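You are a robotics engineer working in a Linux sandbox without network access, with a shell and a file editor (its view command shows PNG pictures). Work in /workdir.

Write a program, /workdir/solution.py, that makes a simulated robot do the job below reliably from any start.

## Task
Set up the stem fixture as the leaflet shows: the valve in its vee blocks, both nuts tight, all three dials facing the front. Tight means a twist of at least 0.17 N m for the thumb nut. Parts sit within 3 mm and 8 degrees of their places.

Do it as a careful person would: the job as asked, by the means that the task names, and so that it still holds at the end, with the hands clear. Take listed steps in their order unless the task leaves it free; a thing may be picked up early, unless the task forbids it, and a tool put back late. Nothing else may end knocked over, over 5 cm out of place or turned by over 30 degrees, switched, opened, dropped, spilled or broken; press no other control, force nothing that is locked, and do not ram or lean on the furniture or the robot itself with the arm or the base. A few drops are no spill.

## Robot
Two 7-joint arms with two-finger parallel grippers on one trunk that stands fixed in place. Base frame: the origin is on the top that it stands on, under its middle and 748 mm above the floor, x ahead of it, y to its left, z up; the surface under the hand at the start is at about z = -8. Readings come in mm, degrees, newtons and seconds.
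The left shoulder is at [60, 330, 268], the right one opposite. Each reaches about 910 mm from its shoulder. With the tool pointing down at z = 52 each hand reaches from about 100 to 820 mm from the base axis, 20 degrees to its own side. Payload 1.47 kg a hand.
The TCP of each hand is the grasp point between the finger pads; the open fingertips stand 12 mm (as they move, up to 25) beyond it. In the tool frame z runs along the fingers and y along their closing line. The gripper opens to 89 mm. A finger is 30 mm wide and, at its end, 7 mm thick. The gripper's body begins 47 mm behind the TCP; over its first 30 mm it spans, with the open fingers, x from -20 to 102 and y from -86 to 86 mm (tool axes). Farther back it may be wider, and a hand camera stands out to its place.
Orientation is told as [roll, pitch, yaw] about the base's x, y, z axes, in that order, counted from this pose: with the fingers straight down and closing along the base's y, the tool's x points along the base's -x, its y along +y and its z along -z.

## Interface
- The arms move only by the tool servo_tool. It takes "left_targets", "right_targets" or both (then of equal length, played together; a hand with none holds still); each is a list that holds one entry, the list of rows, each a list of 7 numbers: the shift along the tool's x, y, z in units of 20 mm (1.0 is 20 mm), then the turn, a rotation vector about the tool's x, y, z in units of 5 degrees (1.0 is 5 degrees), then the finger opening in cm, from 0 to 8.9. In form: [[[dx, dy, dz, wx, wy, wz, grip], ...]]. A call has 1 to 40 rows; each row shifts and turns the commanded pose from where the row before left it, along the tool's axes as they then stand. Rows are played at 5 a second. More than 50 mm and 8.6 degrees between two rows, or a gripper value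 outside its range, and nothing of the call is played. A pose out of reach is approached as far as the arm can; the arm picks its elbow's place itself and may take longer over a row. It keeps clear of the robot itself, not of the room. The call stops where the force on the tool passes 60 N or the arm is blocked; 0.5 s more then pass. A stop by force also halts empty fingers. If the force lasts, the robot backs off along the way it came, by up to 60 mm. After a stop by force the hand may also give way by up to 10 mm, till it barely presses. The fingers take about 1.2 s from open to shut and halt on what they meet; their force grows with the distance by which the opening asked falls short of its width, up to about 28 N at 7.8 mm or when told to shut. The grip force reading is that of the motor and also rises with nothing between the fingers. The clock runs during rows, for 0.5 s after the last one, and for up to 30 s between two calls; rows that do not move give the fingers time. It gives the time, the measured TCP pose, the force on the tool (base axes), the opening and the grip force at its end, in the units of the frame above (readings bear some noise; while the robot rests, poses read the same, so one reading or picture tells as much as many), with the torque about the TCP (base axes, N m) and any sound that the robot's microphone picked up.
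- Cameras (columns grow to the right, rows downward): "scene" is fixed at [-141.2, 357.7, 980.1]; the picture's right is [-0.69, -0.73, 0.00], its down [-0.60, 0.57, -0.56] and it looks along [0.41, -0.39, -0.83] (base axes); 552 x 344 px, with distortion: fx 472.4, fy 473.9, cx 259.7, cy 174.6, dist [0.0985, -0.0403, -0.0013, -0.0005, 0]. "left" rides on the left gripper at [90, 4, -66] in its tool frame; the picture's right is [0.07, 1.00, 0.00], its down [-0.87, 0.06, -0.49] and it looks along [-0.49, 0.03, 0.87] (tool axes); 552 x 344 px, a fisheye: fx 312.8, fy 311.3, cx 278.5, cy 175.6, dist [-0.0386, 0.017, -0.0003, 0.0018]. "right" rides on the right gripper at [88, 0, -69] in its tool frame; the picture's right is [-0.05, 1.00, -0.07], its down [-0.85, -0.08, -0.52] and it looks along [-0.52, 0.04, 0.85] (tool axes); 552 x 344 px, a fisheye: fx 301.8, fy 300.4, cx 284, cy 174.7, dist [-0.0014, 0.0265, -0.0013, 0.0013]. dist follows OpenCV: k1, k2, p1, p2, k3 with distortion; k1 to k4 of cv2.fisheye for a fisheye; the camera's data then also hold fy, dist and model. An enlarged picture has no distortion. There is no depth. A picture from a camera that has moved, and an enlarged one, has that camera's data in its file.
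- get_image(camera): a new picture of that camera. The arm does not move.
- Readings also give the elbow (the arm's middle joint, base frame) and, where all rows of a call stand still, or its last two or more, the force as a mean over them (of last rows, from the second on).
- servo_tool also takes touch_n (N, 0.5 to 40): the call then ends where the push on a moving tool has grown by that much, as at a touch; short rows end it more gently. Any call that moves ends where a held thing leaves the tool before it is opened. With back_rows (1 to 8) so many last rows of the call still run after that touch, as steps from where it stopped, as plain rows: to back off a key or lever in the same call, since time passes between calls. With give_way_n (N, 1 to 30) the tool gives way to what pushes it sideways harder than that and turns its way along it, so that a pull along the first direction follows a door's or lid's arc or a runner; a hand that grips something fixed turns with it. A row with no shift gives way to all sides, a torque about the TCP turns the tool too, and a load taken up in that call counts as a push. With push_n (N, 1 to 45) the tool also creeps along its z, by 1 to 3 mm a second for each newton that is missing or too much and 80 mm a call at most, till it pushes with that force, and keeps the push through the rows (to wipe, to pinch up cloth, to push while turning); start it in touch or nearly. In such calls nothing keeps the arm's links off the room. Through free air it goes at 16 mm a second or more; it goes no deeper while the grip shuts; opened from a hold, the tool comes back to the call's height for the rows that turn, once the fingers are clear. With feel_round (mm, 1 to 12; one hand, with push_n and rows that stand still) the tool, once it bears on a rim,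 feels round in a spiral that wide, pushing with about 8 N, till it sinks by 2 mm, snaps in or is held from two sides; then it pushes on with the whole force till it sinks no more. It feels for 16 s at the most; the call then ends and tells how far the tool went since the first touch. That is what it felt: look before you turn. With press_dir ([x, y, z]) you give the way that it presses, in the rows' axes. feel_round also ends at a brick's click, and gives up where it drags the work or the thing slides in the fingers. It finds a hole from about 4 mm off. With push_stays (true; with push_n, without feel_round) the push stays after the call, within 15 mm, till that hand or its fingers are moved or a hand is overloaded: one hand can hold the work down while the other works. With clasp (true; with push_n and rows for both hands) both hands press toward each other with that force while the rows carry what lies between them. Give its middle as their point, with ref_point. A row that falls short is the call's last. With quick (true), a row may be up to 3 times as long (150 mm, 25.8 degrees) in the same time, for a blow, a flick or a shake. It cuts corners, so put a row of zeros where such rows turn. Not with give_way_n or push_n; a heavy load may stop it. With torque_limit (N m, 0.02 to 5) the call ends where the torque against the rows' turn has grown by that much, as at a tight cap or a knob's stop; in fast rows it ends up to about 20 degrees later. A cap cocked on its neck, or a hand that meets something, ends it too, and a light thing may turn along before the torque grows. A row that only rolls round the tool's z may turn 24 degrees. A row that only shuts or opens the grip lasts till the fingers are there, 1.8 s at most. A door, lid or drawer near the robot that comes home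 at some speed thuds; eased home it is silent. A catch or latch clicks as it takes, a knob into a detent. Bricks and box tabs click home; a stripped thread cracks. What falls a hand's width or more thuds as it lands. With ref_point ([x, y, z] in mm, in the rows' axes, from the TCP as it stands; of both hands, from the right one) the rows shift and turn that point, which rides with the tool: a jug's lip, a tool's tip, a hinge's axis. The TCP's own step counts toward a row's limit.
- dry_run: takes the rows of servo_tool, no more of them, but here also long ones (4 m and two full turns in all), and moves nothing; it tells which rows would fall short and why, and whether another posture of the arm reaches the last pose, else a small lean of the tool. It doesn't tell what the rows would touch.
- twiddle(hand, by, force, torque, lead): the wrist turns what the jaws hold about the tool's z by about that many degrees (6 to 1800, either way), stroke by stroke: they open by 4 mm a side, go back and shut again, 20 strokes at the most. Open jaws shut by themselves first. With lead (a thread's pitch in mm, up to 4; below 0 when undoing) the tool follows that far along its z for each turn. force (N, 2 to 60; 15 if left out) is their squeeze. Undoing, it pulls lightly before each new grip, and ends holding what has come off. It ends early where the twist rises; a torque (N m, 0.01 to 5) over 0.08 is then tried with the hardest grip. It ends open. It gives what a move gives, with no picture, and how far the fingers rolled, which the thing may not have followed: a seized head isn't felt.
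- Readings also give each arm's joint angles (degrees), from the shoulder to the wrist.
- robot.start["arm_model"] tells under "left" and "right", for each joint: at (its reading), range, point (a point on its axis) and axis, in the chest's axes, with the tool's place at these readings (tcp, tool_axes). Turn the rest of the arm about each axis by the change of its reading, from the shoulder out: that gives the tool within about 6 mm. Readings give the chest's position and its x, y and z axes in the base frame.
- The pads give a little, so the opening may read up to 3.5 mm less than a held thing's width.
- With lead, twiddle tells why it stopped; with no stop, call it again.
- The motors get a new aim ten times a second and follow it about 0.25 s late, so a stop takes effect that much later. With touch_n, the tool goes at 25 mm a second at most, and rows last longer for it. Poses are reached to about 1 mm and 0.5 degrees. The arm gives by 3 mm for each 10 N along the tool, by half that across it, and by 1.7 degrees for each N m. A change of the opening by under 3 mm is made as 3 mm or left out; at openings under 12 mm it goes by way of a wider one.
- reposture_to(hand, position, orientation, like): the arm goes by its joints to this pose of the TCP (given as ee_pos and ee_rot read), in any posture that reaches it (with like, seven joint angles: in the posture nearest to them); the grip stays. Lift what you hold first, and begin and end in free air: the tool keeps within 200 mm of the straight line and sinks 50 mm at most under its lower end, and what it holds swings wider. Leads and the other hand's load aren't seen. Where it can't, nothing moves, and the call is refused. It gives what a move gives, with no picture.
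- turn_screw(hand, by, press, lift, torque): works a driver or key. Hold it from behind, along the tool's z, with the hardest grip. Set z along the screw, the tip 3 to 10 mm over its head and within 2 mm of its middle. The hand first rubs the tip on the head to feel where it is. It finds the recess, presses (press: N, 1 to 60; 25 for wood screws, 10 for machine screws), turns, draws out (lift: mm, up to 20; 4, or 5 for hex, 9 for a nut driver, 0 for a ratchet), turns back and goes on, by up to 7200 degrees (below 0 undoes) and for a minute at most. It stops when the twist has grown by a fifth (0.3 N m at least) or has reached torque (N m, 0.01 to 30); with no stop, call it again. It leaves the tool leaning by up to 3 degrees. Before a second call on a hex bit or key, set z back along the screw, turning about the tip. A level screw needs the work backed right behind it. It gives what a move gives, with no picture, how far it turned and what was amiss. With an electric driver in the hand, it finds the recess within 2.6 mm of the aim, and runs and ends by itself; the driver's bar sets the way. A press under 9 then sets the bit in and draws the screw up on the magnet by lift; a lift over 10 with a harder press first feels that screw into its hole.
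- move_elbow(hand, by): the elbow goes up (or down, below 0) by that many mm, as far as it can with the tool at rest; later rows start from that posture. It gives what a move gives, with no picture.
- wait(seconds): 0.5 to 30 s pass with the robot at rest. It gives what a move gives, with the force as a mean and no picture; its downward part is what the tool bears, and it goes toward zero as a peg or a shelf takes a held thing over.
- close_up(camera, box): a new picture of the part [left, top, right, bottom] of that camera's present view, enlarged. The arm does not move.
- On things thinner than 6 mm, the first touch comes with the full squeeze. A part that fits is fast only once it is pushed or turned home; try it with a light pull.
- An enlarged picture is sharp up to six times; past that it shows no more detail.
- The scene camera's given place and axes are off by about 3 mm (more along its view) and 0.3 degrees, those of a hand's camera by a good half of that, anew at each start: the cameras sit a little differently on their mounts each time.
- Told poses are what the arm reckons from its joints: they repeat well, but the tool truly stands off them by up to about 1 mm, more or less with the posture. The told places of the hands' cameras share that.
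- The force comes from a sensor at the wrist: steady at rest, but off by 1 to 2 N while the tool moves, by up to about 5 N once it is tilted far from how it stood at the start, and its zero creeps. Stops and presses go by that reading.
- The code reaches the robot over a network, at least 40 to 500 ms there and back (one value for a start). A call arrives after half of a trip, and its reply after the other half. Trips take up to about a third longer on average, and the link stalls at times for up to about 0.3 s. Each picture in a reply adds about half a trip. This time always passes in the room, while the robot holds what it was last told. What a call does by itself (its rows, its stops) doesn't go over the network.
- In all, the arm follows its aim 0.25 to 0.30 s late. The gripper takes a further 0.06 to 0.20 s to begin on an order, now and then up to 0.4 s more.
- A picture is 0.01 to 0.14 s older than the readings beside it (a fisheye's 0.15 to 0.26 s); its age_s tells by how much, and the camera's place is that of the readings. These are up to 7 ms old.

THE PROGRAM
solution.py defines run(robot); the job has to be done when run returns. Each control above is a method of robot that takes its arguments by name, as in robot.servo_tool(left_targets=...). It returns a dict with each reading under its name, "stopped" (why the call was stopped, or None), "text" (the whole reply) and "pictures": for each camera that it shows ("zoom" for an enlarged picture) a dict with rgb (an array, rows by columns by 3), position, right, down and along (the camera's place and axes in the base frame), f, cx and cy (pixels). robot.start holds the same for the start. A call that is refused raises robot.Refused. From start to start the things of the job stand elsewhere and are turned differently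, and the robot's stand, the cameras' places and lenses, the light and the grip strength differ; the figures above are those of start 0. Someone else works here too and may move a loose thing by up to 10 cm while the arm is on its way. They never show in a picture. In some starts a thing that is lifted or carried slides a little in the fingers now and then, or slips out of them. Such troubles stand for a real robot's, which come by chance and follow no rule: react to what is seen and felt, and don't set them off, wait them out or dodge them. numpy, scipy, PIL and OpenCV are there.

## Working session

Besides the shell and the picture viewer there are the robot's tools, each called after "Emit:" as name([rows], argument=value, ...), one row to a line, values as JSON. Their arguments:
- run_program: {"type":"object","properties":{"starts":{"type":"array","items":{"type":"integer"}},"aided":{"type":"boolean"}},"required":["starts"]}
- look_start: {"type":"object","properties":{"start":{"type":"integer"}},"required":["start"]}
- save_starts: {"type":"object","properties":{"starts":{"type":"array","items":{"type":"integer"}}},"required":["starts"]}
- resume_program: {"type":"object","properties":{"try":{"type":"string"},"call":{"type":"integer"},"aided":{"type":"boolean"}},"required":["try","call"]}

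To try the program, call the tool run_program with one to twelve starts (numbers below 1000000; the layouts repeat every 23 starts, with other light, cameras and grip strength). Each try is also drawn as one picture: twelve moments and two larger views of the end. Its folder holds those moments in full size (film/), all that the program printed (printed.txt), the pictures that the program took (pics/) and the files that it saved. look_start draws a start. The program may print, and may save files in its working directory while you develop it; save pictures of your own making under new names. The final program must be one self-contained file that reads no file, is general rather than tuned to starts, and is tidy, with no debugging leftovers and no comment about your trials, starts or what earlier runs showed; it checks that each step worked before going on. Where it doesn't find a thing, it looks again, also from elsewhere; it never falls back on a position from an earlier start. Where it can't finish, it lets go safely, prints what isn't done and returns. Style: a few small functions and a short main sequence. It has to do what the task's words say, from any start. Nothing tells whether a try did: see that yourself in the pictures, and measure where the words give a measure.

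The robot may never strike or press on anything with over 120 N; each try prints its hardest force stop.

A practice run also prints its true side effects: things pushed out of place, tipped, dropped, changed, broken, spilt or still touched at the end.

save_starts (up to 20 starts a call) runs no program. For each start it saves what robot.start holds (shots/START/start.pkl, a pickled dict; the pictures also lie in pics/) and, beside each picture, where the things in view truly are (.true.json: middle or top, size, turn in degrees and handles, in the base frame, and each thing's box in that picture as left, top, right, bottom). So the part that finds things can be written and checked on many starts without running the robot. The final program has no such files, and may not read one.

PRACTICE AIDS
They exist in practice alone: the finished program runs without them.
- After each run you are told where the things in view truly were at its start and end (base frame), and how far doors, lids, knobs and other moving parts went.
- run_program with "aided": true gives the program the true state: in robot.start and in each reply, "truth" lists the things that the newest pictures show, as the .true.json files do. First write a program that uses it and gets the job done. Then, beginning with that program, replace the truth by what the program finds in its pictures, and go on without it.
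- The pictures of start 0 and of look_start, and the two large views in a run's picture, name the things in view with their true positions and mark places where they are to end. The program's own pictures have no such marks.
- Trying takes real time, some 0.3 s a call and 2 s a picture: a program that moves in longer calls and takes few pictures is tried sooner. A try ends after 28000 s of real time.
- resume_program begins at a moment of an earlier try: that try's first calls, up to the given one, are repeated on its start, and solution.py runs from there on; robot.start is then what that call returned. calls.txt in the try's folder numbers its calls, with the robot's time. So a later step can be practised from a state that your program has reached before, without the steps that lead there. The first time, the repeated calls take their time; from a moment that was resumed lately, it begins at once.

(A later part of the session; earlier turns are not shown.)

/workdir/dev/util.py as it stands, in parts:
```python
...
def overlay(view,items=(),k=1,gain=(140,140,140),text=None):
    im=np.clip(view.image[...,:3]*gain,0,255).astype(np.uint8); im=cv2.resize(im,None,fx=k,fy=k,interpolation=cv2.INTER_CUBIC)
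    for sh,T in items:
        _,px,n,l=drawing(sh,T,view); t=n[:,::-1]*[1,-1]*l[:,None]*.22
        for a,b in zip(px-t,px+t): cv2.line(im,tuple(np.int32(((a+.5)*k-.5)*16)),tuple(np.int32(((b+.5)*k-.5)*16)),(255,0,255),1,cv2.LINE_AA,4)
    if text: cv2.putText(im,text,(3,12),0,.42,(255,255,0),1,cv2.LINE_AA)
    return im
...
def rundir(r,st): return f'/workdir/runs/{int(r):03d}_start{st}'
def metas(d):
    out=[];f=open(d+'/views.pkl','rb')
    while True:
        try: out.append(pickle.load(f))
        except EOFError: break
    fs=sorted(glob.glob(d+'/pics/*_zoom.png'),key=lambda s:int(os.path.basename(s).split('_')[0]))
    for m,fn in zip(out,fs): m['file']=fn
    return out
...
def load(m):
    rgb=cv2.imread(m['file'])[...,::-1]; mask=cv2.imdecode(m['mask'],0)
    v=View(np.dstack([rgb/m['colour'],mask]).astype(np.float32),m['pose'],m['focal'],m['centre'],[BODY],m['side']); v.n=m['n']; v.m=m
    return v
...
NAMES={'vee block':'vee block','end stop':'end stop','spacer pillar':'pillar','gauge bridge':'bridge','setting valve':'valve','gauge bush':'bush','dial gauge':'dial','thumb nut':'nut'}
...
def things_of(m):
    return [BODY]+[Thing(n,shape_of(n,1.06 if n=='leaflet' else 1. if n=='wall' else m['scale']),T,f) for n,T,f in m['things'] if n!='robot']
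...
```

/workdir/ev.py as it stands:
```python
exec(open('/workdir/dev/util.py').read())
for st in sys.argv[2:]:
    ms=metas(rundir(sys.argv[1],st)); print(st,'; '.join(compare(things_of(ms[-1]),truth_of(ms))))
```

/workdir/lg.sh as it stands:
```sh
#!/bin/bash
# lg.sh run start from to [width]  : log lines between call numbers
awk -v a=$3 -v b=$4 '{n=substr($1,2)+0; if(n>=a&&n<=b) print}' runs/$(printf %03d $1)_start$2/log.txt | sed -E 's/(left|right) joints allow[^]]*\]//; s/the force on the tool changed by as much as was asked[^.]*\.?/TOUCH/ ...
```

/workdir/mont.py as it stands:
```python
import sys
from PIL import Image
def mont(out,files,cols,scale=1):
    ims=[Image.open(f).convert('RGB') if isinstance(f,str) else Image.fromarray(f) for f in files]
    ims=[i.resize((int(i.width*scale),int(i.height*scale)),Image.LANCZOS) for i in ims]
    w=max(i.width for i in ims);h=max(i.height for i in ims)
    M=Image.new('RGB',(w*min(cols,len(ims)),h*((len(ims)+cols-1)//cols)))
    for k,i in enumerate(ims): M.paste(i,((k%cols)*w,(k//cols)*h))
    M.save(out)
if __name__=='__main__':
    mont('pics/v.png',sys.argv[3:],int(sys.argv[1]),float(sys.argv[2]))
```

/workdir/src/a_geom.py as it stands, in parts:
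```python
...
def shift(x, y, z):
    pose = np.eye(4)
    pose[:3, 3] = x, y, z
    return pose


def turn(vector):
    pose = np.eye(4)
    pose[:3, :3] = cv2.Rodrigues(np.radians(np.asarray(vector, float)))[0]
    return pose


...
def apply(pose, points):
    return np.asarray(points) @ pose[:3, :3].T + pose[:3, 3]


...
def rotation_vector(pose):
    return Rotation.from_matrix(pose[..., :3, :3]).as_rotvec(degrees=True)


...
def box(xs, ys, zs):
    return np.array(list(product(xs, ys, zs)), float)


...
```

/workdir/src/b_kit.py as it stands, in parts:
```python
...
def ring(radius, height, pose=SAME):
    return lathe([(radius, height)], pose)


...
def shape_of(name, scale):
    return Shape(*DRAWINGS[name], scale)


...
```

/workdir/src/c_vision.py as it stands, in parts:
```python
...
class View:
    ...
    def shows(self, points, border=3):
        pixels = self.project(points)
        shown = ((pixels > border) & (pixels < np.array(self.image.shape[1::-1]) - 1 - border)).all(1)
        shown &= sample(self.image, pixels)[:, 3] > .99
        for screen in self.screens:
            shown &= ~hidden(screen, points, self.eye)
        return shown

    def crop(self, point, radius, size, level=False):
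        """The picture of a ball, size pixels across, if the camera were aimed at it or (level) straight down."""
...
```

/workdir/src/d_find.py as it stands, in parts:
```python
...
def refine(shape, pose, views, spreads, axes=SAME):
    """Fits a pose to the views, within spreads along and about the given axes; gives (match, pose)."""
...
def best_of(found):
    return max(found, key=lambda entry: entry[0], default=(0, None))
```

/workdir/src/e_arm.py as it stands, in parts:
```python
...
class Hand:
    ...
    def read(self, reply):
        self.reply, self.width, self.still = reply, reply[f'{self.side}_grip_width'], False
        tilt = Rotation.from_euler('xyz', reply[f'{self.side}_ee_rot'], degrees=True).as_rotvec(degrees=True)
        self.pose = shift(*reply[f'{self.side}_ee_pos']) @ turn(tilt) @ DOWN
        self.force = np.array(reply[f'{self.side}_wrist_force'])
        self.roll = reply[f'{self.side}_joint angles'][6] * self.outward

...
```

```bash
cd /workdir && ./lg.sh 10 2 183 305 270 | grep -v "refine in_hand" | grep -v -E "pic |small|examine|confirm"
```

```text
[184] . r 5 [280.6 -125.6 142. ] [0 0 179] F [-0.2 -0.1 -0.3] w 0.0 
[184] touch_plate [] -> None
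[184] plan_move [vee block(391.2 -44.8 18.0|x146 z0/102) <(2, 4, 4)> [0. 0.] False] -> [1.67 vee block(391.2 -44.8 18.0|x146 z0/102) right 41.12 (391.2 -44.8 44.8|x-34 z180/-78) (312.7 -61.4 60.7|x89 z180/137)]
[184] plan_move [vee block(265.9 101.4 18.0|x99 z0/-57) <(2, 4, 4)> [0. 0.] False] -> [1.25 vee block(265.9 101.4 18.0|x99 z0/-57) right 41.12 (265.9 101.4 41.8|x99 z180/123) (312.7 -61.4 57.7|x89 z180/137)]
[184] plan_move [vee block(265.9 101.4 18.0|x99 z0/-57) <(2, 4, 4)> [0. 0.] False] -> [1.25 vee block(265.9 101.4 18.0|x99 z0/-57) right 41.12 (265.9 101.4 41.8|x99 z180/123) (312.7 -61.4 57.7|x89 z180/137)]
[186] . r 19 [265.9 101.6 91. ] [0 0 -81] F [-0.7 0.1 0.1] w 88.4 
[188] track [(265.9 101.4 18.0|x99 z0/-57) [v57] [8 8 0.30 0.01 0.01 8] 10] -> [0.76 (264.5 102.8 17.9|x99 z0/84)]
[190] . r 1 [266. 101.3 91.1] [0 0 -81] F [-0.7 0.1 -0.1] w 50.4 
[191] . r 1 [264. 102.7 86.4] [0 0 -81] F [-0.4 0. 0. ] w 50.4 
[192] . r 1 [265.6 103.2 85.4] [0 0 -81] F [-0.4 -0.1 -0.3] w 50.4 
[193] . r 1 [264. 103.1 86.5] [0 0 -81] F [-0.1 0.5 -0.4] w 50.4 
[194] . r 2 {'touch_n': 5} [264.8 102. 41.4] [0 0 -81] F [-0.4 -0.3 -0.2] w 50.4 
[195] . r 1 [264.6 101.9 41.3] [0 0 -81] F [-1.1 -0.1 0.2] w 41.1 
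[196] . r 3 [264. 102.4 61.9] [0 0 -81] F [-0.2 0. -1.2] w 41.1 
[198] . r 11 [309.6 -28.3 162.9] [0 0 -89] F [-0.3 -0.2 0.2] w 11.7 heard: thud, thud @8 the held thing left the tool; the commanded pose is now the measured one
[198] MISHAP @8 the held thing left the tool; the commanded pose is now the measured one
[200] . r 9 [264.3 102.3 71.3] [0 0 -81] F [-0.3 0. -0.3] w 0.0 
[201] . r 1 {'touch_n': 3} [264.7 102.5 41.3] [0 0 -81] F [-0.4 0. -0.3] w 0.0 
[202] . r 1 [264.6 102.5 41.5] [0 0 -81] F [-0.4 -0.2 -0.3] w 49.9 
[203] . r 3 [264.8 102.5 97. ] [0 0 -81] F [-0.1 -0.1 0. ] w 49.9 
[205] . r 11 [248.2 43.6 341. ] [0 20 -100] F [-0.4 0. 0.1] w 87.9 
[208] plan_move [vee block(391.2 -44.8 18.0|x146 z0/102) <(2, 4, 4)> [0. 0.] False] -> [1.77 vee block(391.2 -44.8 18.0|x146 z0/102) left 41.12 (391.2 -44.8 44.8|x-34 z180/-78) (312.7 -61.4 60.7|x-91 z180/137)]
[208] plan_move [vee block(309.2 105.7 13.2|x-16 z91/87) <(2, 4, 4)> [0. 0.] False] -> [inf None None 0.00 None None]
[208] plan_move [vee block(391.2 -44.8 18.0|x146 z0/102) <(2, 4, 4)> [0. 0.] False] -> [1.77 vee block(391.2 -44.8 18.0|x146 z0/102) left 41.12 (391.2 -44.8 44.8|x-34 z180/-78) (312.7 -61.4 60.7|x-91 z180/137)]
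[210] . r 24 [156.7 -602.3 328. ] [0 0 -170] F [-0.2 -0.1 -0.5] w 87.9 
[212] . l 27 [390.6 -45.4 94.8] [0 0 146] F [0.2 0.1 0.3] w 88.4 
[214] track [(391.2 -44.8 18.0|x146 z0/102) [v60] [8 8 0.30 0.01 0.01 8] 10] -> [0.76 (390.3 -44.5 18.0|x146 z0/-4)]
[216] . l 1 [390.8 -45.1 95.1] [0 0 146] F [0.3 0.3 0.4] w 50.4 
[217] . l 1 [390.8 -43.9 90.3] [0 0 146] F [0. 0. 0.6] w 50.4 
[218] . l 1 [390.4 -45. 90. ] [0 0 146] F [0.5 -0.1 0.1] w 50.4 
[219] . l 1 [390.3 -45. 89.7] [0 0 146] F [0.1 -0.2 0. ] w 50.4 
[220] . l 2 {'touch_n': 5} [389.9 -43.8 44.5] [0 0 146] F [0. -0.1 -0.4] w 50.4 
[221] . l 1 [389.9 -43.8 44.9] [0 0 146] F [0.4 0.1 0.3] w 41.1 
[222] . l 3 [389.2 -44.2 65.1] [0 0 146] F [0. -0.3 -1.8] w 41.1 
[224] . l 12 [314.4 -59.5 88.4] [0 0 90] F [0.3 0.1 -1.5] w 41.1 
[226] in_hand [[1.77 vee block(314.6 -59.4 60.0|x90 z1/-78) left 41.12 (390.3 -44.5 44.7|x-34 z180/176) (312.7 -61.4 60.7|x-91 z180/137)] v61 (0.7 0.1 26.9|x180 z180/90)] -> (-0.5 -0.3 28.8|x180 z180/51)
[226] refine drift_of 0.23 shift [-0.3 0.3 0. ] turn [0. 0. -0.2]
[226] MISHAP the plate is not where it was
[228] . l 11 [390. -45.2 74.7] [0 0 146] F [0. 0.3 -1.4] w 41.1 
[229] . l 1 {'touch_n': 3} [390.3 -44.3 45.4] [0 0 146] F [0.6 -0.1 0. ] w 41.1 
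[230] . l 1 [390.2 -44.7 44.1] [0 0 146] F [0.3 -0.1 0.2] w 50.7 
[231] . l 3 [389.8 -44.6 100.1] [0 0 146] F [0. 0.1 -0.2] w 50.7 
[233] . l 11 [363.5 10.1 335.3] [0 20 120] F [0.2 -0.3 -0.2] w 87.6 
[237] plan_move [vee block(309.2 105.7 13.2|x-16 z91/87) <(2, 4, 4)> [0. 0.] False] -> [inf None None 0.00 None None]
[237] plan_move [vee block(390.5 -44.1 18.0|x146 z0/142) <(2, 4, 4)> [0. 0.] False] -> [2.25 vee block(390.5 -44.1 18.0|x146 z0/142) right 41.12 (390.5 -44.1 44.8|x-34 z180/-38) (312.7 -61.4 60.7|x-91 z180/137)]
[237] plan_move [vee block(390.5 -44.1 18.0|x146 z0/142) <(2, 4, 4)> [0. 0.] False] -> [2.25 vee block(390.5 -44.1 18.0|x146 z0/142) right 41.12 (390.5 -44.1 44.8|x-34 z180/-38) (312.7 -61.4 60.7|x-91 z180/137)]
[239] . l 23 [159.4 602.4 329.2] [0 0 170] F [0. 0.6 0.3] w 87.6 
[241] . r 24 [389.7 -43.5 94.3] [0 0 146] F [-0.2 0. 0.1] w 87.9 
[243] track [(390.5 -44.1 18.0|x146 z0/142) [v65] [8 8 0.30 0.01 0.01 8] 10] -> [0.77 (391.8 -45.8 18.1|x146 z0/-32)]
[245] . r 1 [389.9 -43.8 94.5] [0 0 146] F [-0.2 -0.1 0. ] w 49.9 
[246] . r 1 [391. -45.8 88.8] [0 0 145] F [0. -0.1 -0.1] w 49.9 
[247] . r 1 [392.5 -45.9 90.4] [0 0 146] F [-0.3 0.1 -0.1] w 49.9 
[248] . r 1 [391.3 -45.3 89. ] [0 0 146] F [-0.2 0.2 -0.1] w 49.9 
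[249] . r 2 {'touch_n': 5} [391.4 -46.1 45.2] [0 0 146] F [0. 0. -0.1] w 49.9 
[250] . r 1 [391.6 -46.1 45.3] [0 0 146] F [0.2 0.1 -0.1] w 41.1 
[251] . r 3 [392.3 -46.6 65.1] [0 0 146] F [-0.2 -0.1 -2. ] w 41.1 
[253] . r 12 [311.7 -61.7 89.1] [0 0 90] F [-0.2 0. -1.7] w 41.1 
[255] in_hand [[2.25 vee block(311.8 -60.4 60.6|x90 z0/-28) right 41.12 (391.8 -45.8 44.9|x-34 z180/148) (312.7 -61.4 60.7|x-91 z180/137)] v66 (-0.1 -0.3 27.2|x-180 z180/-0)] -> (-1.6 -0.3 28.7|x-180 z179/-1)
[255] refine drift_of 0.25 shift [-0.3 0.3 0. ] turn [0. 0. -0.2]
[255] MISHAP the plate is not where it was
[257] . r 11 [392.6 -45.4 75.4] [0 0 146] F [0.1 -0.1 -1.5] w 41.1 
[258] . r 1 {'touch_n': 3} [391.3 -45.9 45.2] [0 0 146] F [-0.9 -0.3 0.6] w 41.1 @1 TOUCH
[259] . r 1 [391.3 -45.9 45.1] [0 0 146] F [-0.4 -0.1 0.1] w 50.7 
[260] . r 3 [390.6 -46.3 100.1] [0 0 146] F [-0.3 0. -0.5] w 50.7 
[262] . r 11 [330.7 -39.3 341.2] [0 20 180] F [-0.5 -0.2 -0.3] w 87.6 
[265] plan_move [vee block(309.2 105.7 13.2|x-16 z91/87) <(2, 4, 4)> [0. 0.] False] -> [inf None None 0.00 None None]
[265] plan_move [vee block(389.9 -44.9 18.0|x146 z0/144) <(2, 4, 4)> [0. 0.] False] -> [2.51 vee block(389.9 -44.9 18.0|x146 z0/144) left 41.12 (389.9 -44.9 44.8|x-34 z180/-36) (312.7 -61.4 60.7|x89 z180/137)]
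[265] plan_move [vee block(389.9 -44.9 18.0|x146 z0/144) <(2, 4, 4)> [0. 0.] False] -> [2.51 vee block(389.9 -44.9 18.0|x146 z0/144) left 41.12 (389.9 -44.9 44.8|x-34 z180/-36) (312.7 -61.4 60.7|x89 z180/137)]
[267] . r 22 [158.5 -602.9 327.4] [0 0 -170] F [-0.2 -0.2 -0.1] w 87.6 
[269] . l 27 [394.9 -43.2 94.8] [0 0 146] F [0. 0.1 0.5] w 87.6 
[271] track [(389.9 -44.9 18.0|x146 z0/144) [v69] [8 8 0.30 0.01 0.01 8] 10] -> [0.76 (390.5 -45.1 17.9|x146 z0/-36)]
[273] . l 1 [395.1 -43. 95. ] [0 0 146] F [0. -0.1 0.5] w 49.7 
[274] . l 1 [389.7 -44.8 89.3] [0 0 146] F [0.1 0.2 0.4] w 49.7 
[275] . l 1 [390.9 -45.1 90.5] [0 0 146] F [-0.1 0.2 0.4] w 49.7 
[276] . l 1 [391.3 -45.2 89.3] [0 0 145] F [0. 0.1 0.4] w 49.7 
[277] . l 2 {'touch_n': 5} [389.4 -44.3 45.4] [0 0 146] F [0.1 0.1 -0.1] w 49.7 
[278] . l 1 [389.5 -44.3 45.5] [0 0 146] F [0.4 0.3 0.4] w 41.1 
[279] . l 3 [389.4 -44.8 65. ] [0 0 146] F [0.1 0.3 -1.6] w 41.1 
[281] . l 23 [312.7 -62.3 88.8] [0 0 -90] F [0.2 0.4 -1.1] w 41.1 
[283] in_hand [[2.51 vee block(312.7 -62.8 60.3|x-90 z1/81) left 41.12 (390.5 -45.1 44.7|x-34 z180/144) (312.7 -61.4 60.7|x89 z180/137)] v70 (1.1 0.1 27.6|x-180 z180/27)] -> (-0.6 -0.2 28.9|x-180 z179/8)
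[283] refine drift_of 0.53 shift [0.6 -0.5 0. ] turn [-0. -0. 0.2]
[283] drift_of [plate(312.2 -106.4 1.4|x-91 z0/-43) v70] -> (0.2 -1.2 -0.0|x0 z0/163)
[284] . l 1 [313.4 -61.5 88.7] [0 1 -90] F [0.3 0.2 -1.5] w 41.1 
[285] . l 1 [312.6 -62.4 89.9] [0 1 -90] F [-0.1 0.5 -1.4] w 41.1 
[286] . l 1 [313.5 -61. 88.8] [0 0 -90] F [0.4 -0.3 -1.7] w 41.1 
[287] . l 1 {'touch_n': 4} [313.1 -62.3 65.1] [0 0 -90] F [-0.7 0.7 0.5] w 41.1 @1 TOUCH
[288] . l 3 {'push_n': 10, 'feel_round': 3, 'press_dir': [-0.01, 0.0, 1.0]} [312.5 -61.2 65. ] [0 -1 -91] F [8.3 -1. 1.3] w 41.1 the left tool went since the first touch: [-0.8, 1.2, 0.1]
[288] lower [left (313.2 -61.7 62.9|x90 z179/81)] -> False
[289] . l 3 [307.7 -61.4 86.8] [-1 -1 -91] F [0.1 0.3 -1.3] w 41.1 
[291] in_hand [[2.51 vee block(307.4 -61.7 57.9|x-91 z2/54) left 41.12 (390.5 -45.1 44.7|x-34 z180/144) (312.7 -61.4 60.7|x89 z180/137)] v71 (-0.6 -0.2 28.9|x-180 z179/8)] -> (-0.0 0.0 28.8|x-180 z179/-1)
[291] refine drift_of 0.59 shift [0.7 -0.3 0. ] turn [-0. -0. 0.3]
[291] drift_of [plate(312.2 -106.4 1.4|x-91 z0/-43) v71] -> (0.1 -1.9 -0.0|x0 z0/113)
[292] . l 1 [313.6 -61.9 86.3] [0 1 -91] F [0. 0.1 -1.4] w 41.1 
[293] . l 1 [312.8 -63. 86.9] [0 1 -90] F [-0.2 0.1 -1.5] w 41.1 
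[294] . l 1 [312.5 -61.6 87.6] [0 1 -90] F [-0.2 -0.4 -1.3] w 41.1 
[295] . l 1 {'touch_n': 4} [313. -62.6 65.2] [0 1 -90] F [-0.8 0. 0.5] w 41.1 @1 TOUCH
[296] . l 3 {'push_n': 10, 'feel_round': 3, 'press_dir': [-0.02, -0.0, 1.0]} [312.2 -61.4 65.3] [1 0 -91] F [0.3 -0.3 0.4] w 41.1 the left tool went since the first touch: [-1.1, 1.3, 0.2] @3 it sank and bears again, or is held from two sides; the commanded pose is now 
[296] lower [left (313.0 -62.2 62.8|x90 z179/90)] -> False
[297] . l 3 [312.6 -61. 89. ] [1 0 -91] F [0.2 0. -1.7] w 41.1 
[299] in_hand [[2.51 vee block(312.8 -61.5 60.3|x-91 z1/126) left 41.12 (390.5 -45.1 44.7|x-34 z180/144) (312.7 -61.4 60.7|x89 z180/137)] v72 (-0.0 0.0 28.8|x-180 z179/-1)] -> (-0.4 -0.2 28.5|x-180 z179/7)
[299] refine drift_of 0.54 shift [0.6 -0.3 0. ] turn [-0. -0. 0.2]
[299] drift_of [plate(312.2 -106.4 1.4|x-91 z0/-43) v72] -> (0.1 -1.7 0.0|x0 z0/173)
[300] . l 1 [311.9 -62.3 89.4] [0 1 -90] F [0.2 -0.1 -1.5] w 41.1 
[301] . l 1 [313.8 -61.8 88.7] [0 1 -90] F [0.2 -0.1 -1.4] w 41.1 
[302] . l 1 [313. -61.5 88.1] [0 1 -90] F [0. 0.1 -1.6] w 41.1 
[303] . l 1 {'touch_n': 4} [313.1 -62.2 65.1] [0 1 -90] F [0. 0.3 0.4] w 41.1 @1 TOUCH
[304] . l 3 {'push_n': 10, 'feel_round': 3, 'press_dir': [-0.01, -0.0, 1.0]} [313.1 -61.8 65. ] [0 0 -90] F [-1.8 0. 8.1] w 41.1 the left tool went since the first touch: [-0.1, 0.3, -0.1]
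[304] lower [left (313.2 -61.9 62.5|x90 z179/83)] -> False
[305] . l 3 [311.5 -60.2 84.2] [0 1 -90] F [0.4 -0.2 -1.7] w 41.1 
[305] MISHAP the vee block does not go home
```

```bash
cd /workdir && sed -n '1,4p;190,196p' runs/010_start2/calls.txt | cut -c1-400; ./lg.sh 10 2 56 183 200 | grep -v -E "pic |small " | head -70
```

```text
1 0.1 s dry_run
2 4.0 s servo_tool
3 4.1 s dry_run
4 7.9 s servo_tool
190 269.1 s servo_tool
191 269.9 s servo_tool
192 270.7 s servo_tool
193 271.6 s servo_tool
194 274.0 s servo_tool
195 276.0 s servo_tool
196 277.2 s servo_tool
[56] . r 17 [303.7 -458.9 360.6] [-2 4 79] F [0.1 0.1 -0.1] w 88.9 
[60] . r 15 [256. -79.8 387. ] [0 20 160] F [-0.7 -0.1 -0.4] w 88.9 
[73] . r 18 [225.3 -541.5 340.4] [3 4 60] F [-0.1 -0.2 0.3] w 88.9 
[76] track [(232.9 -421.5 19.3|x174 z89/92) [v24] [8 8 8 10 10 10] 25] -> [0.56 (233.2 -423.2 22.5|x-176 z90/92)]
[79] . r 32 [328.1 226.2 333.4] [0 20 -140] F [-0.5 -0.2 0. ] w 88.9 
[82] track [(483.3 351.9 2.7|x124 z0/-144) [v27] [8 8 0.30 0.01 0.01 8] 25] -> [0.67 (483.3 351.6 2.7|x124 z0/-151)]
[87] dry right hand would fall short: row 3, 4, 5, 6, 7, 8, 9, 10, 11, 12 (row 3: the arm would meet the other arm; short by 10.0 mm and 1.0 degrees; no clear posture reaches the last pose from here)
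[88] dry right hand would fall short: row 5, 6, 7, 8, 9, 10, 11, 12, 13, 14 (row 5: the arm would meet the other arm; short by 10.0 mm and 3.0 degrees; no clear posture reaches the last pose from here
[89] dry right hand would fall short: row 4, 5, 6, 7, 8, 9 (row 4: the arm would meet the other arm; short by 29.0 mm and 2.0 degrees; no clear posture reaches the last pose from here)
[90] dry right hand would fall short: row 3, 4, 5, 6, 7, 8, 9, 10, 11, 12, 13 (row 3: the arm would meet the other arm; short by 10.0 mm and 2.0 degrees; no clear posture reaches the last pose from he
[91] dry right hand would fall short: row 3, 4, 5, 6, 7, 8, 9, 10, 11, 12 (row 3: the arm would meet the other arm; short by 21.0 mm and 1.0 degrees; no clear posture reaches the last pose from here)
[92] dry right hand would fall short: row 3, 4, 5, 6, 7, 8, 9, 10, 11, 12 (row 3: the arm would meet the other arm; short by 5.0 mm and 1.0 degrees; another posture of the arm reaches the last pose)
[93] dry right hand would fall short: row 4, 5, 6, 7, 8 (row 4: the arm would meet the other arm; short by 10.0 mm and 2.0 degrees; no clear posture reaches the last pose from here)
[94] dry right hand would fall short: row 9, 10, 11, 12, 13, 14, 15, 16, 17, 18, 19, 20 (row 9: the arm would meet the other arm; short by 5.0 mm and 3.0 degrees; no clear posture reaches the last pos
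[94] MISHAP no camera can be brought to look there
[95] dry right hand would fall short: row 4, 5, 6 (row 4: the arm would meet the other arm; short by 10.0 mm and 1.0 degrees; no clear posture reaches the last pose from here; it does with the tool tu
[96] dry right hand would fall short: row 9, 10, 11, 12, 13, 14 (row 9: the arm would meet the other arm; short by 6.0 mm and 3.0 degrees; no clear posture reaches the last pose from here)
[98] . r 8 [216.6 240.4 327.7] [-16 16 -105] F [0.5 -0.4 0.3] w 88.9 
[102] . r 17 [488.5 -94.7 334.2] [0 20 -140] F [-0.9 -0.1 -0.3] w 88.9 
[107] . r 15 [437. -452.7 335.7] [0 20 180] F [-0.7 0. -0.1] w 88.9 
[112] . r 13 [159.6 -603.9 328.7] [0 0 -170] F [-0.1 0. 0.1] w 88.9 
[113] dry left hand would fall short: row 29, 30 (row 29: the arm would meet the other arm; short by 44.0 mm and 3.0 degrees; no clear posture reaches the last pose from here)
[114] dry left hand would fall short: row 27, 28, 29, 30 (row 27: the arm would meet the other arm; short by 13.0 mm and 1.0 degrees; no clear posture reaches the last pose from here)
[116] . r 31 [89.5 -156.4 323.1] [-17 20 14] F [0.2 -0.3 -0.1] w 88.9 
[120] . r 21 [176.5 -438.6 328.2] [-16 16 -105] F [0. 0. 0.3] w 88.9 
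[124] . r 16 [503. -189.3 336.7] [0 20 -120] F [-0.1 -0.3 -0.3] w 88.9 
[129] . r 8 [522.5 -38.8 335.7] [0 20 -100] F [0.1 0.1 0. ] w 88.9 
[136] . r 11 [489.9 -293.8 336. ] [0 20 -140] F [-0.4 0.2 -0.2] w 88.9 
[141] . r 18 [158.1 -601.7 328.7] [0 0 -170] F [-0.3 -0.1 -0.1] w 88.9 
[142] dry left hand would fall short: row 9 (row 9: joint 3, 7 at its end (1 is at the shoulder); short by 3.0 mm and 1.0 degrees; another posture of the arm reaches the last pose)
[144] . l 40 [93.9 430.5 331.9] [0 20 60] F [0.2 0.1 0.2] w 88.9 
[145] . l 1 [93.8 430.4 331.8] [0 20 60] F [-0.1 -0.2 0.2] w 88.9 
[149] . l 24 [239.7 320.5 316.2] [-17 22 -86] F [-0.3 0.1 0.3] w 88.9 
[153] . l 21 [483.6 122.9 331.9] [0 20 160] F [0.1 0.1 0.2] w 88.9 
[157] . l 19 [170.9 -248.2 330.2] [0 20 60] F [-0.2 0.4 -0.1] w 88.9 
[164] . l 11 [326. -47.9 380.2] [0 20 80] F [0.2 -0.5 -0.2] w 88.9 
[170] . l 11 [344. -86.1 136.5] [0 0 89] F [0. 0.2 0.3] w 88.9 
[171] . l 1 [344. -86.1 136.8] [0 0 89] F [0. 0.1 0.3] w 0.0 
[172] . l 3 {'touch_n': 6} [344.2 -87.3 43.6] [0 0 90] F [-0.2 -0.3 0.3] w 0.0 
[173] . l 15 {'touch_n': 3} [344. -87.5 42.1] [0 0 90] F [0. 0.1 0.8] w 0.0 @4 TOUCH
[175] . l 5 [343.9 -86.9 142. ] [0 0 90] F [-0.3 0. 0.2] w 0.0 
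[177] . l 27 [161.6 601.9 326.8] [0 0 170] F [0.3 0.2 0.2] w 88.4 
[179] . r 20 [278.6 -127. 135.9] [0 0 179] F [-0.5 -0.2 -0.2] w 88.9 
[180] . r 1 [278.6 -127.2 135.8] [0 0 179] F [-0.7 -0.1 -0.3] w 0.0 
[181] . r 3 {'touch_n': 6} [280.8 -125.9 43.8] [0 0 179] F [-0.2 0. 0.1] w 0.0 
[182] . r 15 {'touch_n': 3} [280.9 -125.9 41.3] [0 0 179] F [-0.5 -0.1 0.2] w 0.0 @5 TOUCH
```

```bash
cd /workdir && python3 ev.py 10 0 2; ./lg.sh 10 2 56 168 200 | grep -E "small " | grep -v note_small | cut -c1-100 | head -60
```

```text
0 MISS vee block[266. 415.   8.]t0; MISS end stop[509. 274.  11.]t0; pillar[273. 158.  17.] d[ 1.  -2.1  3.8] t0+0; MISS vee block[318.  98.   8.]t0; MISS end stop[242.  42.  11.]t0; MISS pillar[189. 171.  17.]t0; bridge[443.  99.  -2.] d[-1.3  0.7  3.7] t0+0; MISS valve[ 291. -403.   20.]t90; bush[ 484. -202.    1.] d[-1.3  2.4  4.5] t0+0; dial[ 378. -207.    6.] d[-1.8  2.7  4.7] t75+2; bush[ 306. -226.    1.] d[-0.3  2.2  4.5] t0+0; dial[208. -81.   1.] d[-0.4  1.4  4.2] t90+1; bush[ 251. -157.    1.] d[-0.8  2.1  4.5] t0+0; dial[ 382. -496.    8.] d[0.2 0.5 4.5] t90-3; nut[223. 340.  -1.] d[0.5 0.2 4.1] t0+0; nut[284. 237.  -1.] d[0.7 1.2 4.1] t0+0; vee block[317. -12.  50.] d[  0.2  -1.1 -20.7] t0+1; vee block[320. -98.  50.] d[ -0.1  -1.9 -21. ] t0+0; MISS end stop[317.  24.  66.]t0; MISS end stop[ 321. -123.   68.]t0; MISS valve[319. -52.  75.]t88; MISS valve[316. -50.  76.]t90; MISS valve[319. -52.  76.]t90; MISS valve[316. -51.  77.]t91; dial[ 381. -496.    8.] d[1.2 0.5 4.5] t90-3; valve[318. -51.  39.] d[ 0.7  4.5 -2.5] t90-2; MISS pillar[189. 172.  17.]t0; pillar[273. 157.  17.] d[ 1.  -1.1  3.8] t0+0; pillar[274. 157.  17.] d[ 0.  -1.1  3.8] t0+0
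2 MISS vee block[265. 102.  15.]t0; end stop[443. -40.  17.] d[1.7 0.  4. ] t0+0; pillar[353. 191.  24.] d[1.1 0.8 3.5] t0+0; MISS vee block[390. -44.  15.]t0; end stop[162. 152.  17.] d[1.5 0.2 4. ] t0+0; pillar[133.  95.  24.] d[ 1.4 -0.2  3.5] t0+0; bridge[483. 351.   4.] d[0.3 0.6 3.5] t0+0; bush[473.  13.   8.] d[ 0.7 -0.8  3.4] t0+0; dial[ 442. -127.    7.] d[ 1.5 -0.1  9.6] t90+9; bush[ 466. -435.    8.] d[-1.  -0.5  3.4] t0+0; dial[ 450. -282.    7.] d[1.1 0.1 7.2] t90+4; bush[ 339. -323.   16.] d[1.8 0.3 3.3] t0+0; dial[ 394. -255.   12.] d[1.  0.3 4.5] t75+1; nut[234. 194.   5.] d[ 1.  -0.2  3.9] t0+0; nut[454. 140.   5.] d[-0.3 -1.7  3.9] t0+0; vee block[308. 107.   8.] d[ 1.2 -1.3  5.2] t90+1; vee block[314. -60.  58.] d[ 1.4 -1.6  2.3] t0+2; MISS vee block[390. -45.  15.]t0; vee block[311. -60.  59.] d[ 4.4 -1.6  1.3] t0+2; vee block[313. -62.  58.] d[2.4 0.4 2.3] t0+2; vee block[308. -61.  56.] d[ 7.4 -0.6  4.3] t1+1; vee block[313. -61.  58.] d[ 2.4 -0.6  2.3] t1+1; MISS vee block[391. -46.  15.]t0; vee block[313. -63.  58.] d[2.4 1.4 2.3] t0+2; vee block[314. -61.  55.] d[ 1.4 -0.6  5.3] t0+2; vee block[312. -61.  56.] d[ 3.4 -0.6  4.3] t2+0; MISS vee block[392. -46.  15.]t0; vee block[310. -61.  58.] d[ 5.4 -0.6  2.3] t0+2; vee block[310. -62.  54.] d[5.4 0.4 6.3] t1+1
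[63] small bush True [0.70 (473.7 12.2 6.6|x-1 z0/-118)]
[64] small pillar True [0.68 (134.4 94.7 22.8|x-2 z0/95)]
[65] small bush True [0.62 (340.8 -322.7 14.6|x1 z0/106)]
[66] small vee block True [0.73 (391.2 -44.8 13.3|x146 z0/102)]
[67] small dial True [0.55 (458.5 -268.2 -3.9|x169 z94/78)]
[67] small dial False [0.50 (457.7 -268.1 -2.0|x167 z98/77)]
[68] small vee block True [0.76 (265.9 101.4 13.3|x99 z0/-57)]
[69] small dial True [0.65 (389.8 -271.9 15.2|x-121 z76/-108)]
[70] small dial True [0.58 (426.9 -121.2 7.2|x-109 z98/161)]
[70] small dial False [0.59 (426.4 -121.1 9.1|x-109 z99/161)]
[71] small end stop True [0.48 (444.7 -40.0 16.2|x1 z0/-157)]
[77] small bush True [0.61 (465.1 -435.5 6.6|x-0 z0/58)]
[77] small bush False [0.36 (462.7 -436.6 9.3|x-143 z97/30)]
[83] small pillar True [0.63 (354.1 191.8 22.8|x-1 z0/-85)]
[84] small nut True [0.64 (235.0 193.8 4.3|x-1 z0/20)]
[85] small nut True [0.38 (454.8 140.8 4.2|x0 z0/20)]
[86] small end stop True [0.67 (163.5 152.2 16.2|x1 z0/103)]
[105] small nut False [0.38 (325.2 -194.5 25.3|x126 z90/-56)]
[162] small nut False [0.38 (112.5 -222.0 9.0|x54 z94/-125)]
[167] small nut True [0.65 (453.7 138.3 4.2|x1 z0/-139)]
```

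```bash
cd /workdir && ./lg.sh 10 0 396 396 200 | grep -E "pic|drift"; python3 - <<'E'
exec(open('/workdir/dev/util.py').read())
ims=[]
for st,ns in ((2,(61,66,70)),(0,(48,56,59))):
    ms=metas(rundir(10,st))
    for n in ns:
        m=ms[n]; v=load(m); th=things_of(m); pl=[t for t in th if t.name=='plate'][0]
        ims.append(overlay(v,[(pl.shape,pl.pose)],gain=(100,130,105),text=f'{st}:{n}'))
mont('pics/v.png',ims,3,1)
E
```

```text
[396] pic 71 left [315.6 48.5 98.4] 70 f 480
[396] refine drift_of 0.25 shift [-0.6 0.2 0. ] turn [0. 0. -0.1]
```

View /workdir/pics/v.png

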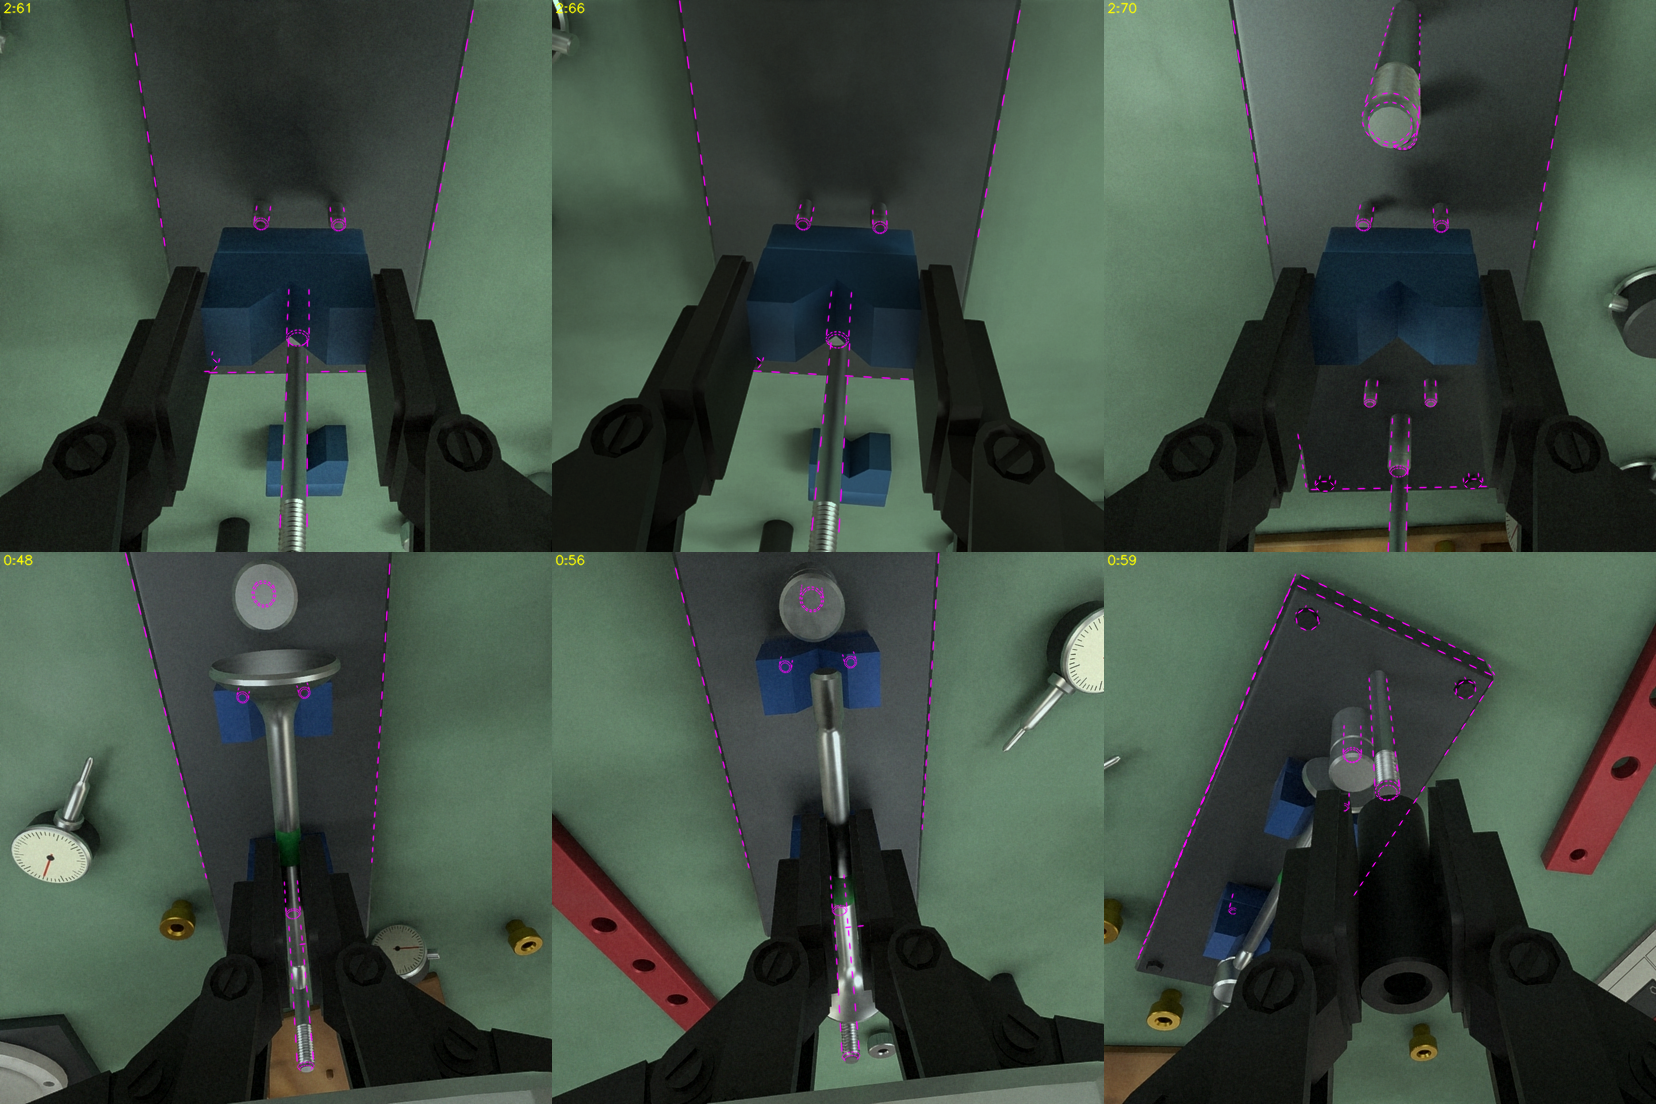

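```bash
cd /workdir && cat > /tmp/a.py <<'E'
exec(open('/workdir/dev/util.py').read())
for st in (0,2):
    ms=metas(rundir(10,st)); sc=ms[-1]['scale']
    print(st,'floors',sorted(set(round(m['floor'],1) for m in ms)),sc)
    seen=set()
    for m in ms:
        k=(m['side'],tuple(m['mount_error'][:3,3].round(1)))
        if k not in seen: seen.add(k); print('  err',m['side'],m['mount_error'][:3,3],'tool',m['mount'][:3,:3]@m['mount_error'][:3,3],rotation_vector(m['mount_error']))
    for m in ms:
        if not any(c in m['caller'] for c in ('hover','deliver','fit_once/picture')): continue
        m=dict(m); m['pose']=m['pose']@inv(m['mount_error']); v=load(m)
        th=[t for t in things_of(ms[min(m['n']+1,len(ms)-1)]) if t.name in ('vee block','end stop','pillar')]
        tr=min(m['truth'],key=lambda t:norm(np.array(t['centre'])-m['point'])); name=NAMES[tr['name']]
        if name not in ('vee block','end stop','pillar'): continue
        sh=shape_of(name,sc); c=np.array(tr['centre'])
        s,T=best_of(refine(sh,shift(*c+[0,0,dz])@turn(tr['turn']*Z),[v],(5,5,5,.3,.3,3)) for dz in (0,-3))
        print(' ',m['n'],m['side'],name,'%.2f'%s,'eye-c',(v.eye-c).round(0),'err',(T[:3,3]-c).round(1),'tool',(m['tool'][:3,:3].T@(T[:3,3]-c)).round(1))
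E
python3 - <<'E'
exec(open('/workdir/dev/util.py').read())
print(metas(rundir(10,0))[40]['truth'][0])
E
python3 /tmp/a.py | cut -c1-150
```

```text
{'name': 'vee block', 'centre': [320.0, -99.0, 27.0], 'size': [19.0, 39.0, 32.0], 'yaw': 92.0, 'tilt': 0, 'foot_top_z': [11.0, 43.0]}
0 floors [-8.0, np.float64(-7.0), np.float64(-4.0)] 0.998
  err left [0. 0. 0.] tool [0. 0. 0.] [0. 0. 0.]
  err right [0. 0. 0.] tool [0. 0. 0.] [0. 0. 0.]
  err right [-0.13  1.56  0.39] tool [-1.52 -0.24 -0.46] [0.05 0.08 0.  ]
  err left [-0.32 -0.58 -3.2 ] tool [ 2.05 -0.47 -2.51] [-0.   -0.03  0.12]
  err right [ 0.11  3.16 -2.26] tool [-1.52 -0.24 -3.57] [0.05 0.08 0.  ]Traceback (most recent call last):
  File "/tmp/a.py", line 16, in <module>
    s,T=best_of(refine(sh,shift(*c+[0,0,dz])@turn(tr['turn']*Z),[v],(5,5,5,.3,.3,3)) for dz in (0,-3))
        ~~~~~~~^^^^^^^^^^^^^^^^^^^^^^^^^^^^^^^^^^^^^^^^^^^^^^^^^^^^^^^^^^^^^^^^^^^^^^^^^^^^^^^^^^^^^^^
  File "/workdir/src/d_find.py", line 173, in best_of
    return max(found, key=lambda entry: entry[0], default=(0, None))
  File "/tmp/a.py", line 16, in <genexpr>
    s,T=best_of(refine(sh,shift(*c+[0,0,dz])@turn(tr['turn']*Z),[v],(5,5,5,.3,.3,3)) for dz in (0,-3))
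                                                  ~~^^^^^^^^
KeyError: 'turn'
```

```bash
cd /workdir && sed -i "s/tr\['turn'\]/tr['yaw']/" /tmp/a.py && python3 /tmp/a.py | cut -c1-150
```

```text
0 floors [-8.0, np.float64(-7.0), np.float64(-4.0)] 0.998
  err left [0. 0. 0.] tool [0. 0. 0.] [0. 0. 0.]
  err right [0. 0. 0.] tool [0. 0. 0.] [0. 0. 0.]
  err right [-0.13  1.56  0.39] tool [-1.52 -0.24 -0.46] [0.05 0.08 0.  ]
  err left [-0.32 -0.58 -3.2 ] tool [ 2.05 -0.47 -2.51] [-0.   -0.03  0.12]
  err right [ 0.11  3.16 -2.26] tool [-1.52 -0.24 -3.57] [0.05 0.08 0.  ]
  34 left vee block 0.85 eye-c [ 24. -86. 146.] err [-0.9  1.7 -0.4] tool [-1.9  0.3  0.4]
  35 left vee block 0.78 eye-c [ -2. -91.  95.] err [-1.1  3.4 -1. ] tool [-3.5  0.9  1. ]
  36 left vee block 0.83 eye-c [ -1. -91. 151.] err [-0.5  1.7 -0.1] tool [-1.8  0.4  0.1]
  37 left vee block 0.84 eye-c [ 14. 108. 112.] err [-0.1 -2.5  0.2] tool [-2.5  0.2  0.4]
  38 left vee block 0.51 eye-c [  -1. -109.   61.] err [-0.2  3.7 -0.4] tool [-3.5  0.1  1.4]
  39 left vee block 0.75 eye-c [  -1. -110.  117.] err [-0.8  1.5  0.2] tool [-1.5  0.7  0.2]
  40 left end stop 0.70 eye-c [ 89.  -4. 138.] err [-3.5 -0.3 -1.9] tool [-3.5  0.3  1.9]
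  41 left end stop 0.49 eye-c [ 22. -87.  89.] err [-1.8  2.4 -0.3] tool [-2.8  1.   0.3]
  42 left end stop 0.69 eye-c [ 20. -85. 146.] err [-1.2  2.3 -1.4] tool [-2.6  0.6  1.3]
  43 left end stop 0.70 eye-c [ 67. -72. 147.] err [-2.9  2.2 -2. ] tool [-3.6  0.5  1.9]
  44 left end stop 0.67 eye-c [   0. -100.   98.] err [-0.6  2.3 -0.1] tool [-2.3  0.5  0.1]
  45 left end stop 0.62 eye-c [  -5. -100.  152.] err [-0.3  2.3 -1. ] tool [-2.3  0.3  1. ]
  58 right pillar 0.72 eye-c [ 25.  97. 142.] err [ 0.2  2.4 -0.3] tool [ 2.4 -0.3  0.3]
  59 right pillar 0.67 eye-c [-53.  85.  85.] err [-0.8  1.8 -1.3] tool [1.9 0.2 1.3]
  60 right pillar 0.66 eye-c [-52.  86.  84.] err [-0.5  1.8 -1.5] tool [1.8 0.5 1.5]
  61 right pillar 0.65 eye-c [-52.  88.  84.] err [-0.5  2.1 -0.7] tool [2.  0.7 0.7]
  64 left pillar 0.80 eye-c [ 68. -71. 138.] err [-1.5  0.2  1.2] tool [-1.2  1.  -1.2]
  65 left pillar 0.57 eye-c [-50.  87.  83.] err [ 0.5 -1.1  0.2] tool [-1.2 -0.1 -0.2]
  66 left pillar 0.55 eye-c [-47.  88.  82.] err [ 1.  -1.5 -0.1] tool [-1.8  0.1  0. ]
  67 left pillar 0.55 eye-c [-48.  89.  81.] err [ 0.9 -1.  -0.1] tool [-1.3  0.3  0.1]
  70 left pillar 0.80 eye-c [ 61. -65. 139.] err [-1.3  0.5  1.2] tool [-1.3  0.5 -1.2]
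  71 left pillar 0.60 eye-c [ -1. -92.  82.] err [-0.4  1.6  0.2] tool [-1.6  0.4 -0.1]
  74 left pillar 0.77 eye-c [ 67. -43. 139.] err [-1.   0.5  1.3] tool [-1.1  0.1 -1.3]
  75 left pillar 0.63 eye-c [ 56. -59.  82.] err [-1.3  0.1  0.2] tool [-1.   0.8 -0.2]
  76 left pillar 0.67 eye-c [ 56. -58.  82.] err [-1.6  1.1 -0. ] tool [-1.9  0.3  0. ]
  77 left pillar 0.65 eye-c [ 56. -58.  82.] err [-2.1  1.2  0.6] tool [-2.3  0.6 -0.6]
  80 left pillar 0.82 eye-c [ 99.  -4. 139.] err [-1.7 -0.4  1.2] tool [-1.7  0.4 -1.2]
  81 left pillar 0.61 eye-c [71. 70. 82.] err [-0.7 -1.7  0.4] tool [-1.7  0.6 -0.4]
  82 left pillar 0.63 eye-c [75. 68. 79.] err [-1.1 -2.3 -0.6] tool [-2.4  0.8  0.7]
  83 left pillar 0.62 eye-c [74. 69. 79.] err [-1.3 -2.3 -0.6] tool [-2.5  0.7  0.6]
  86 right pillar 0.72 eye-c [ 26.  96. 141.] err [ 1.2  2.5 -0.2] tool [2.7 0.5 0.2]
  87 right pillar 0.65 eye-c [70. 74. 84.] err [ 1.5  1.5 -0.8] tool [2.1 0.1 0.8]
  88 right pillar 0.64 eye-c [68. 74. 84.] err [ 1.4  1.1 -1.1] tool [1.7 0.3 1.1]
  89 right pillar 0.65 eye-c [72. 73. 82.] err [ 1.9  0.5 -1.1] tool [1.8 1.  1.1]
2 floors [-8.0, np.float64(-3.3), np.float64(1.4)] 1.049
  err left [0. 0. 0.] tool [0. 0. 0.] [0. 0. 0.]
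  err right [0. 0. 0.] tool [0. 0. 0.] [0. 0. 0.]
  err right [-0.77  2.36 -1.47] tool [-1.38 -0.63 -2.45] [-0.04  0.02 -0.07]
  err left [ 0.3  -2.41  1.52] tool [1.37 0.34 2.49] [0.06 0.05 0.11]
  err right [-1.    4.46 -5.35] tool [-1.38 -0.63 -6.87] [-0.04  0.02 -0.07]
  err left [ 0.52  0.11 -2.93] tool [ 1.37  0.34 -2.62] [0.06 0.05 0.11]
  57 right vee block 0.79 eye-c [ -6.  88. 141.] err [-0.2  2.  -4.5] tool [2.  0.1 4.5]
  60 left vee block 0.77 eye-c [ 73. -54. 150.] err [-0.9  0.9  0.1] tool [-1.2 -0.3 -0.1]
  61 left vee block 0.72 eye-c [ -2. -90. 100.] err [ 1.   2.3 -0.8] tool [-2.4 -1.   0.8]
  65 right vee block 0.78 eye-c [ 70. -54. 144.] err [ 2.7 -2.1 -3.6] tool [3.5 0.3 3.6]
  66 right vee block 0.74 eye-c [ -6. -90.  95.] err [ 0.3 -1.8 -5.4] tool [ 1.8 -0.4  5.4]
  69 left vee block 0.78 eye-c [ 78. -50. 149.] err [-0.8  1.3  0. ] tool [-1.4 -0.6 -0. ]
  70 left vee block 0.66 eye-c [  4.  89. 101.] err [-0.7 -2.7 -0.6] tool [-2.7 -0.6  0.6]
  71 left vee block 0.64 eye-c [ 5. 90. 99.] err [-0.9 -2.8 -1.2] tool [-2.8 -0.9  1.2]
  72 left vee block 0.67 eye-c [  3.  89. 100.] err [-0.7 -2.3 -0.5] tool [-2.3 -0.7  0.5]
  76 left vee block 0.82 eye-c [-30. -36. 172.] err [ 1.3  1.3 -0.5] tool [-1.9 -0.3 -0.2]
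  77 left vee block 0.66 eye-c [ 46.  -3. 123.] err [-1.4  0.8 -0.4] tool [-1.5 -0.8 -0.2]
  78 left vee block 0.63 eye-c [ 46.  -4. 123.] err [-1.4  0.2 -0.1] tool [-1.3 -0.2 -0.5]
  79 left vee block 0.61 eye-c [ 42.  -2. 127.] err [-2.5  0.4 -1.6] tool [-2.9 -0.4  0.5]
  82 right vee block 0.84 eye-c [ 72.  92. 100.] err [ 0.3  0.2 -5.4] tool [2.4 0.2 4.9]
  83 right vee block 0.73 eye-c [119.  -8.  52.] err [-0.3 -0.8 -5.3] tool [1.7 0.8 5. ]
  84 right vee block 0.42 eye-c [121.  -8.  48.] err [-1.2 -1.3 -2.5] tool [-0.1  1.3  2.8]
  85 right vee block 0.65 eye-c [119. -10.  53.] err [-0.1 -1.2 -5. ] tool [1.7 1.3 4.6]
```

```bash
cd /workdir && python3 - <<'E'
exec(open('/workdir/dev/util.py').read())
ims=[]
ms=metas(rundir(10,0)); print([(m['n'],m['side']) for m in ms if 'round_plate' in m['caller']])
pl=[t for t in things_of(ms[14]) if t.name=='plate'][0]
for m in ms:
    if 'round_plate' not in m['caller']: continue
    m=dict(m); e=[x for x in ms[13:33] if x['side']==m['side']]
    if not e: continue
    m['pose']=m['pose']@e[0]['mount_error']; v=load(m)
    for c in apply(pl.pose,box([-118,118],[-40,40],[12])):
        if v.shows(c+ring(14,0)).all():
            ims.append(overlay(v.crop(c,24,330),[(pl.shape,pl.pose)],gain=(150,195,157),text=str(m['n'])))
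mont('pics/v.png',ims[:6],3,1)
E
```

```text
[(4, 'left'), (5, 'left'), (6, 'left'), (7, 'left'), (8, 'right'), (9, 'right'), (10, 'right'), (11, 'right')]
```

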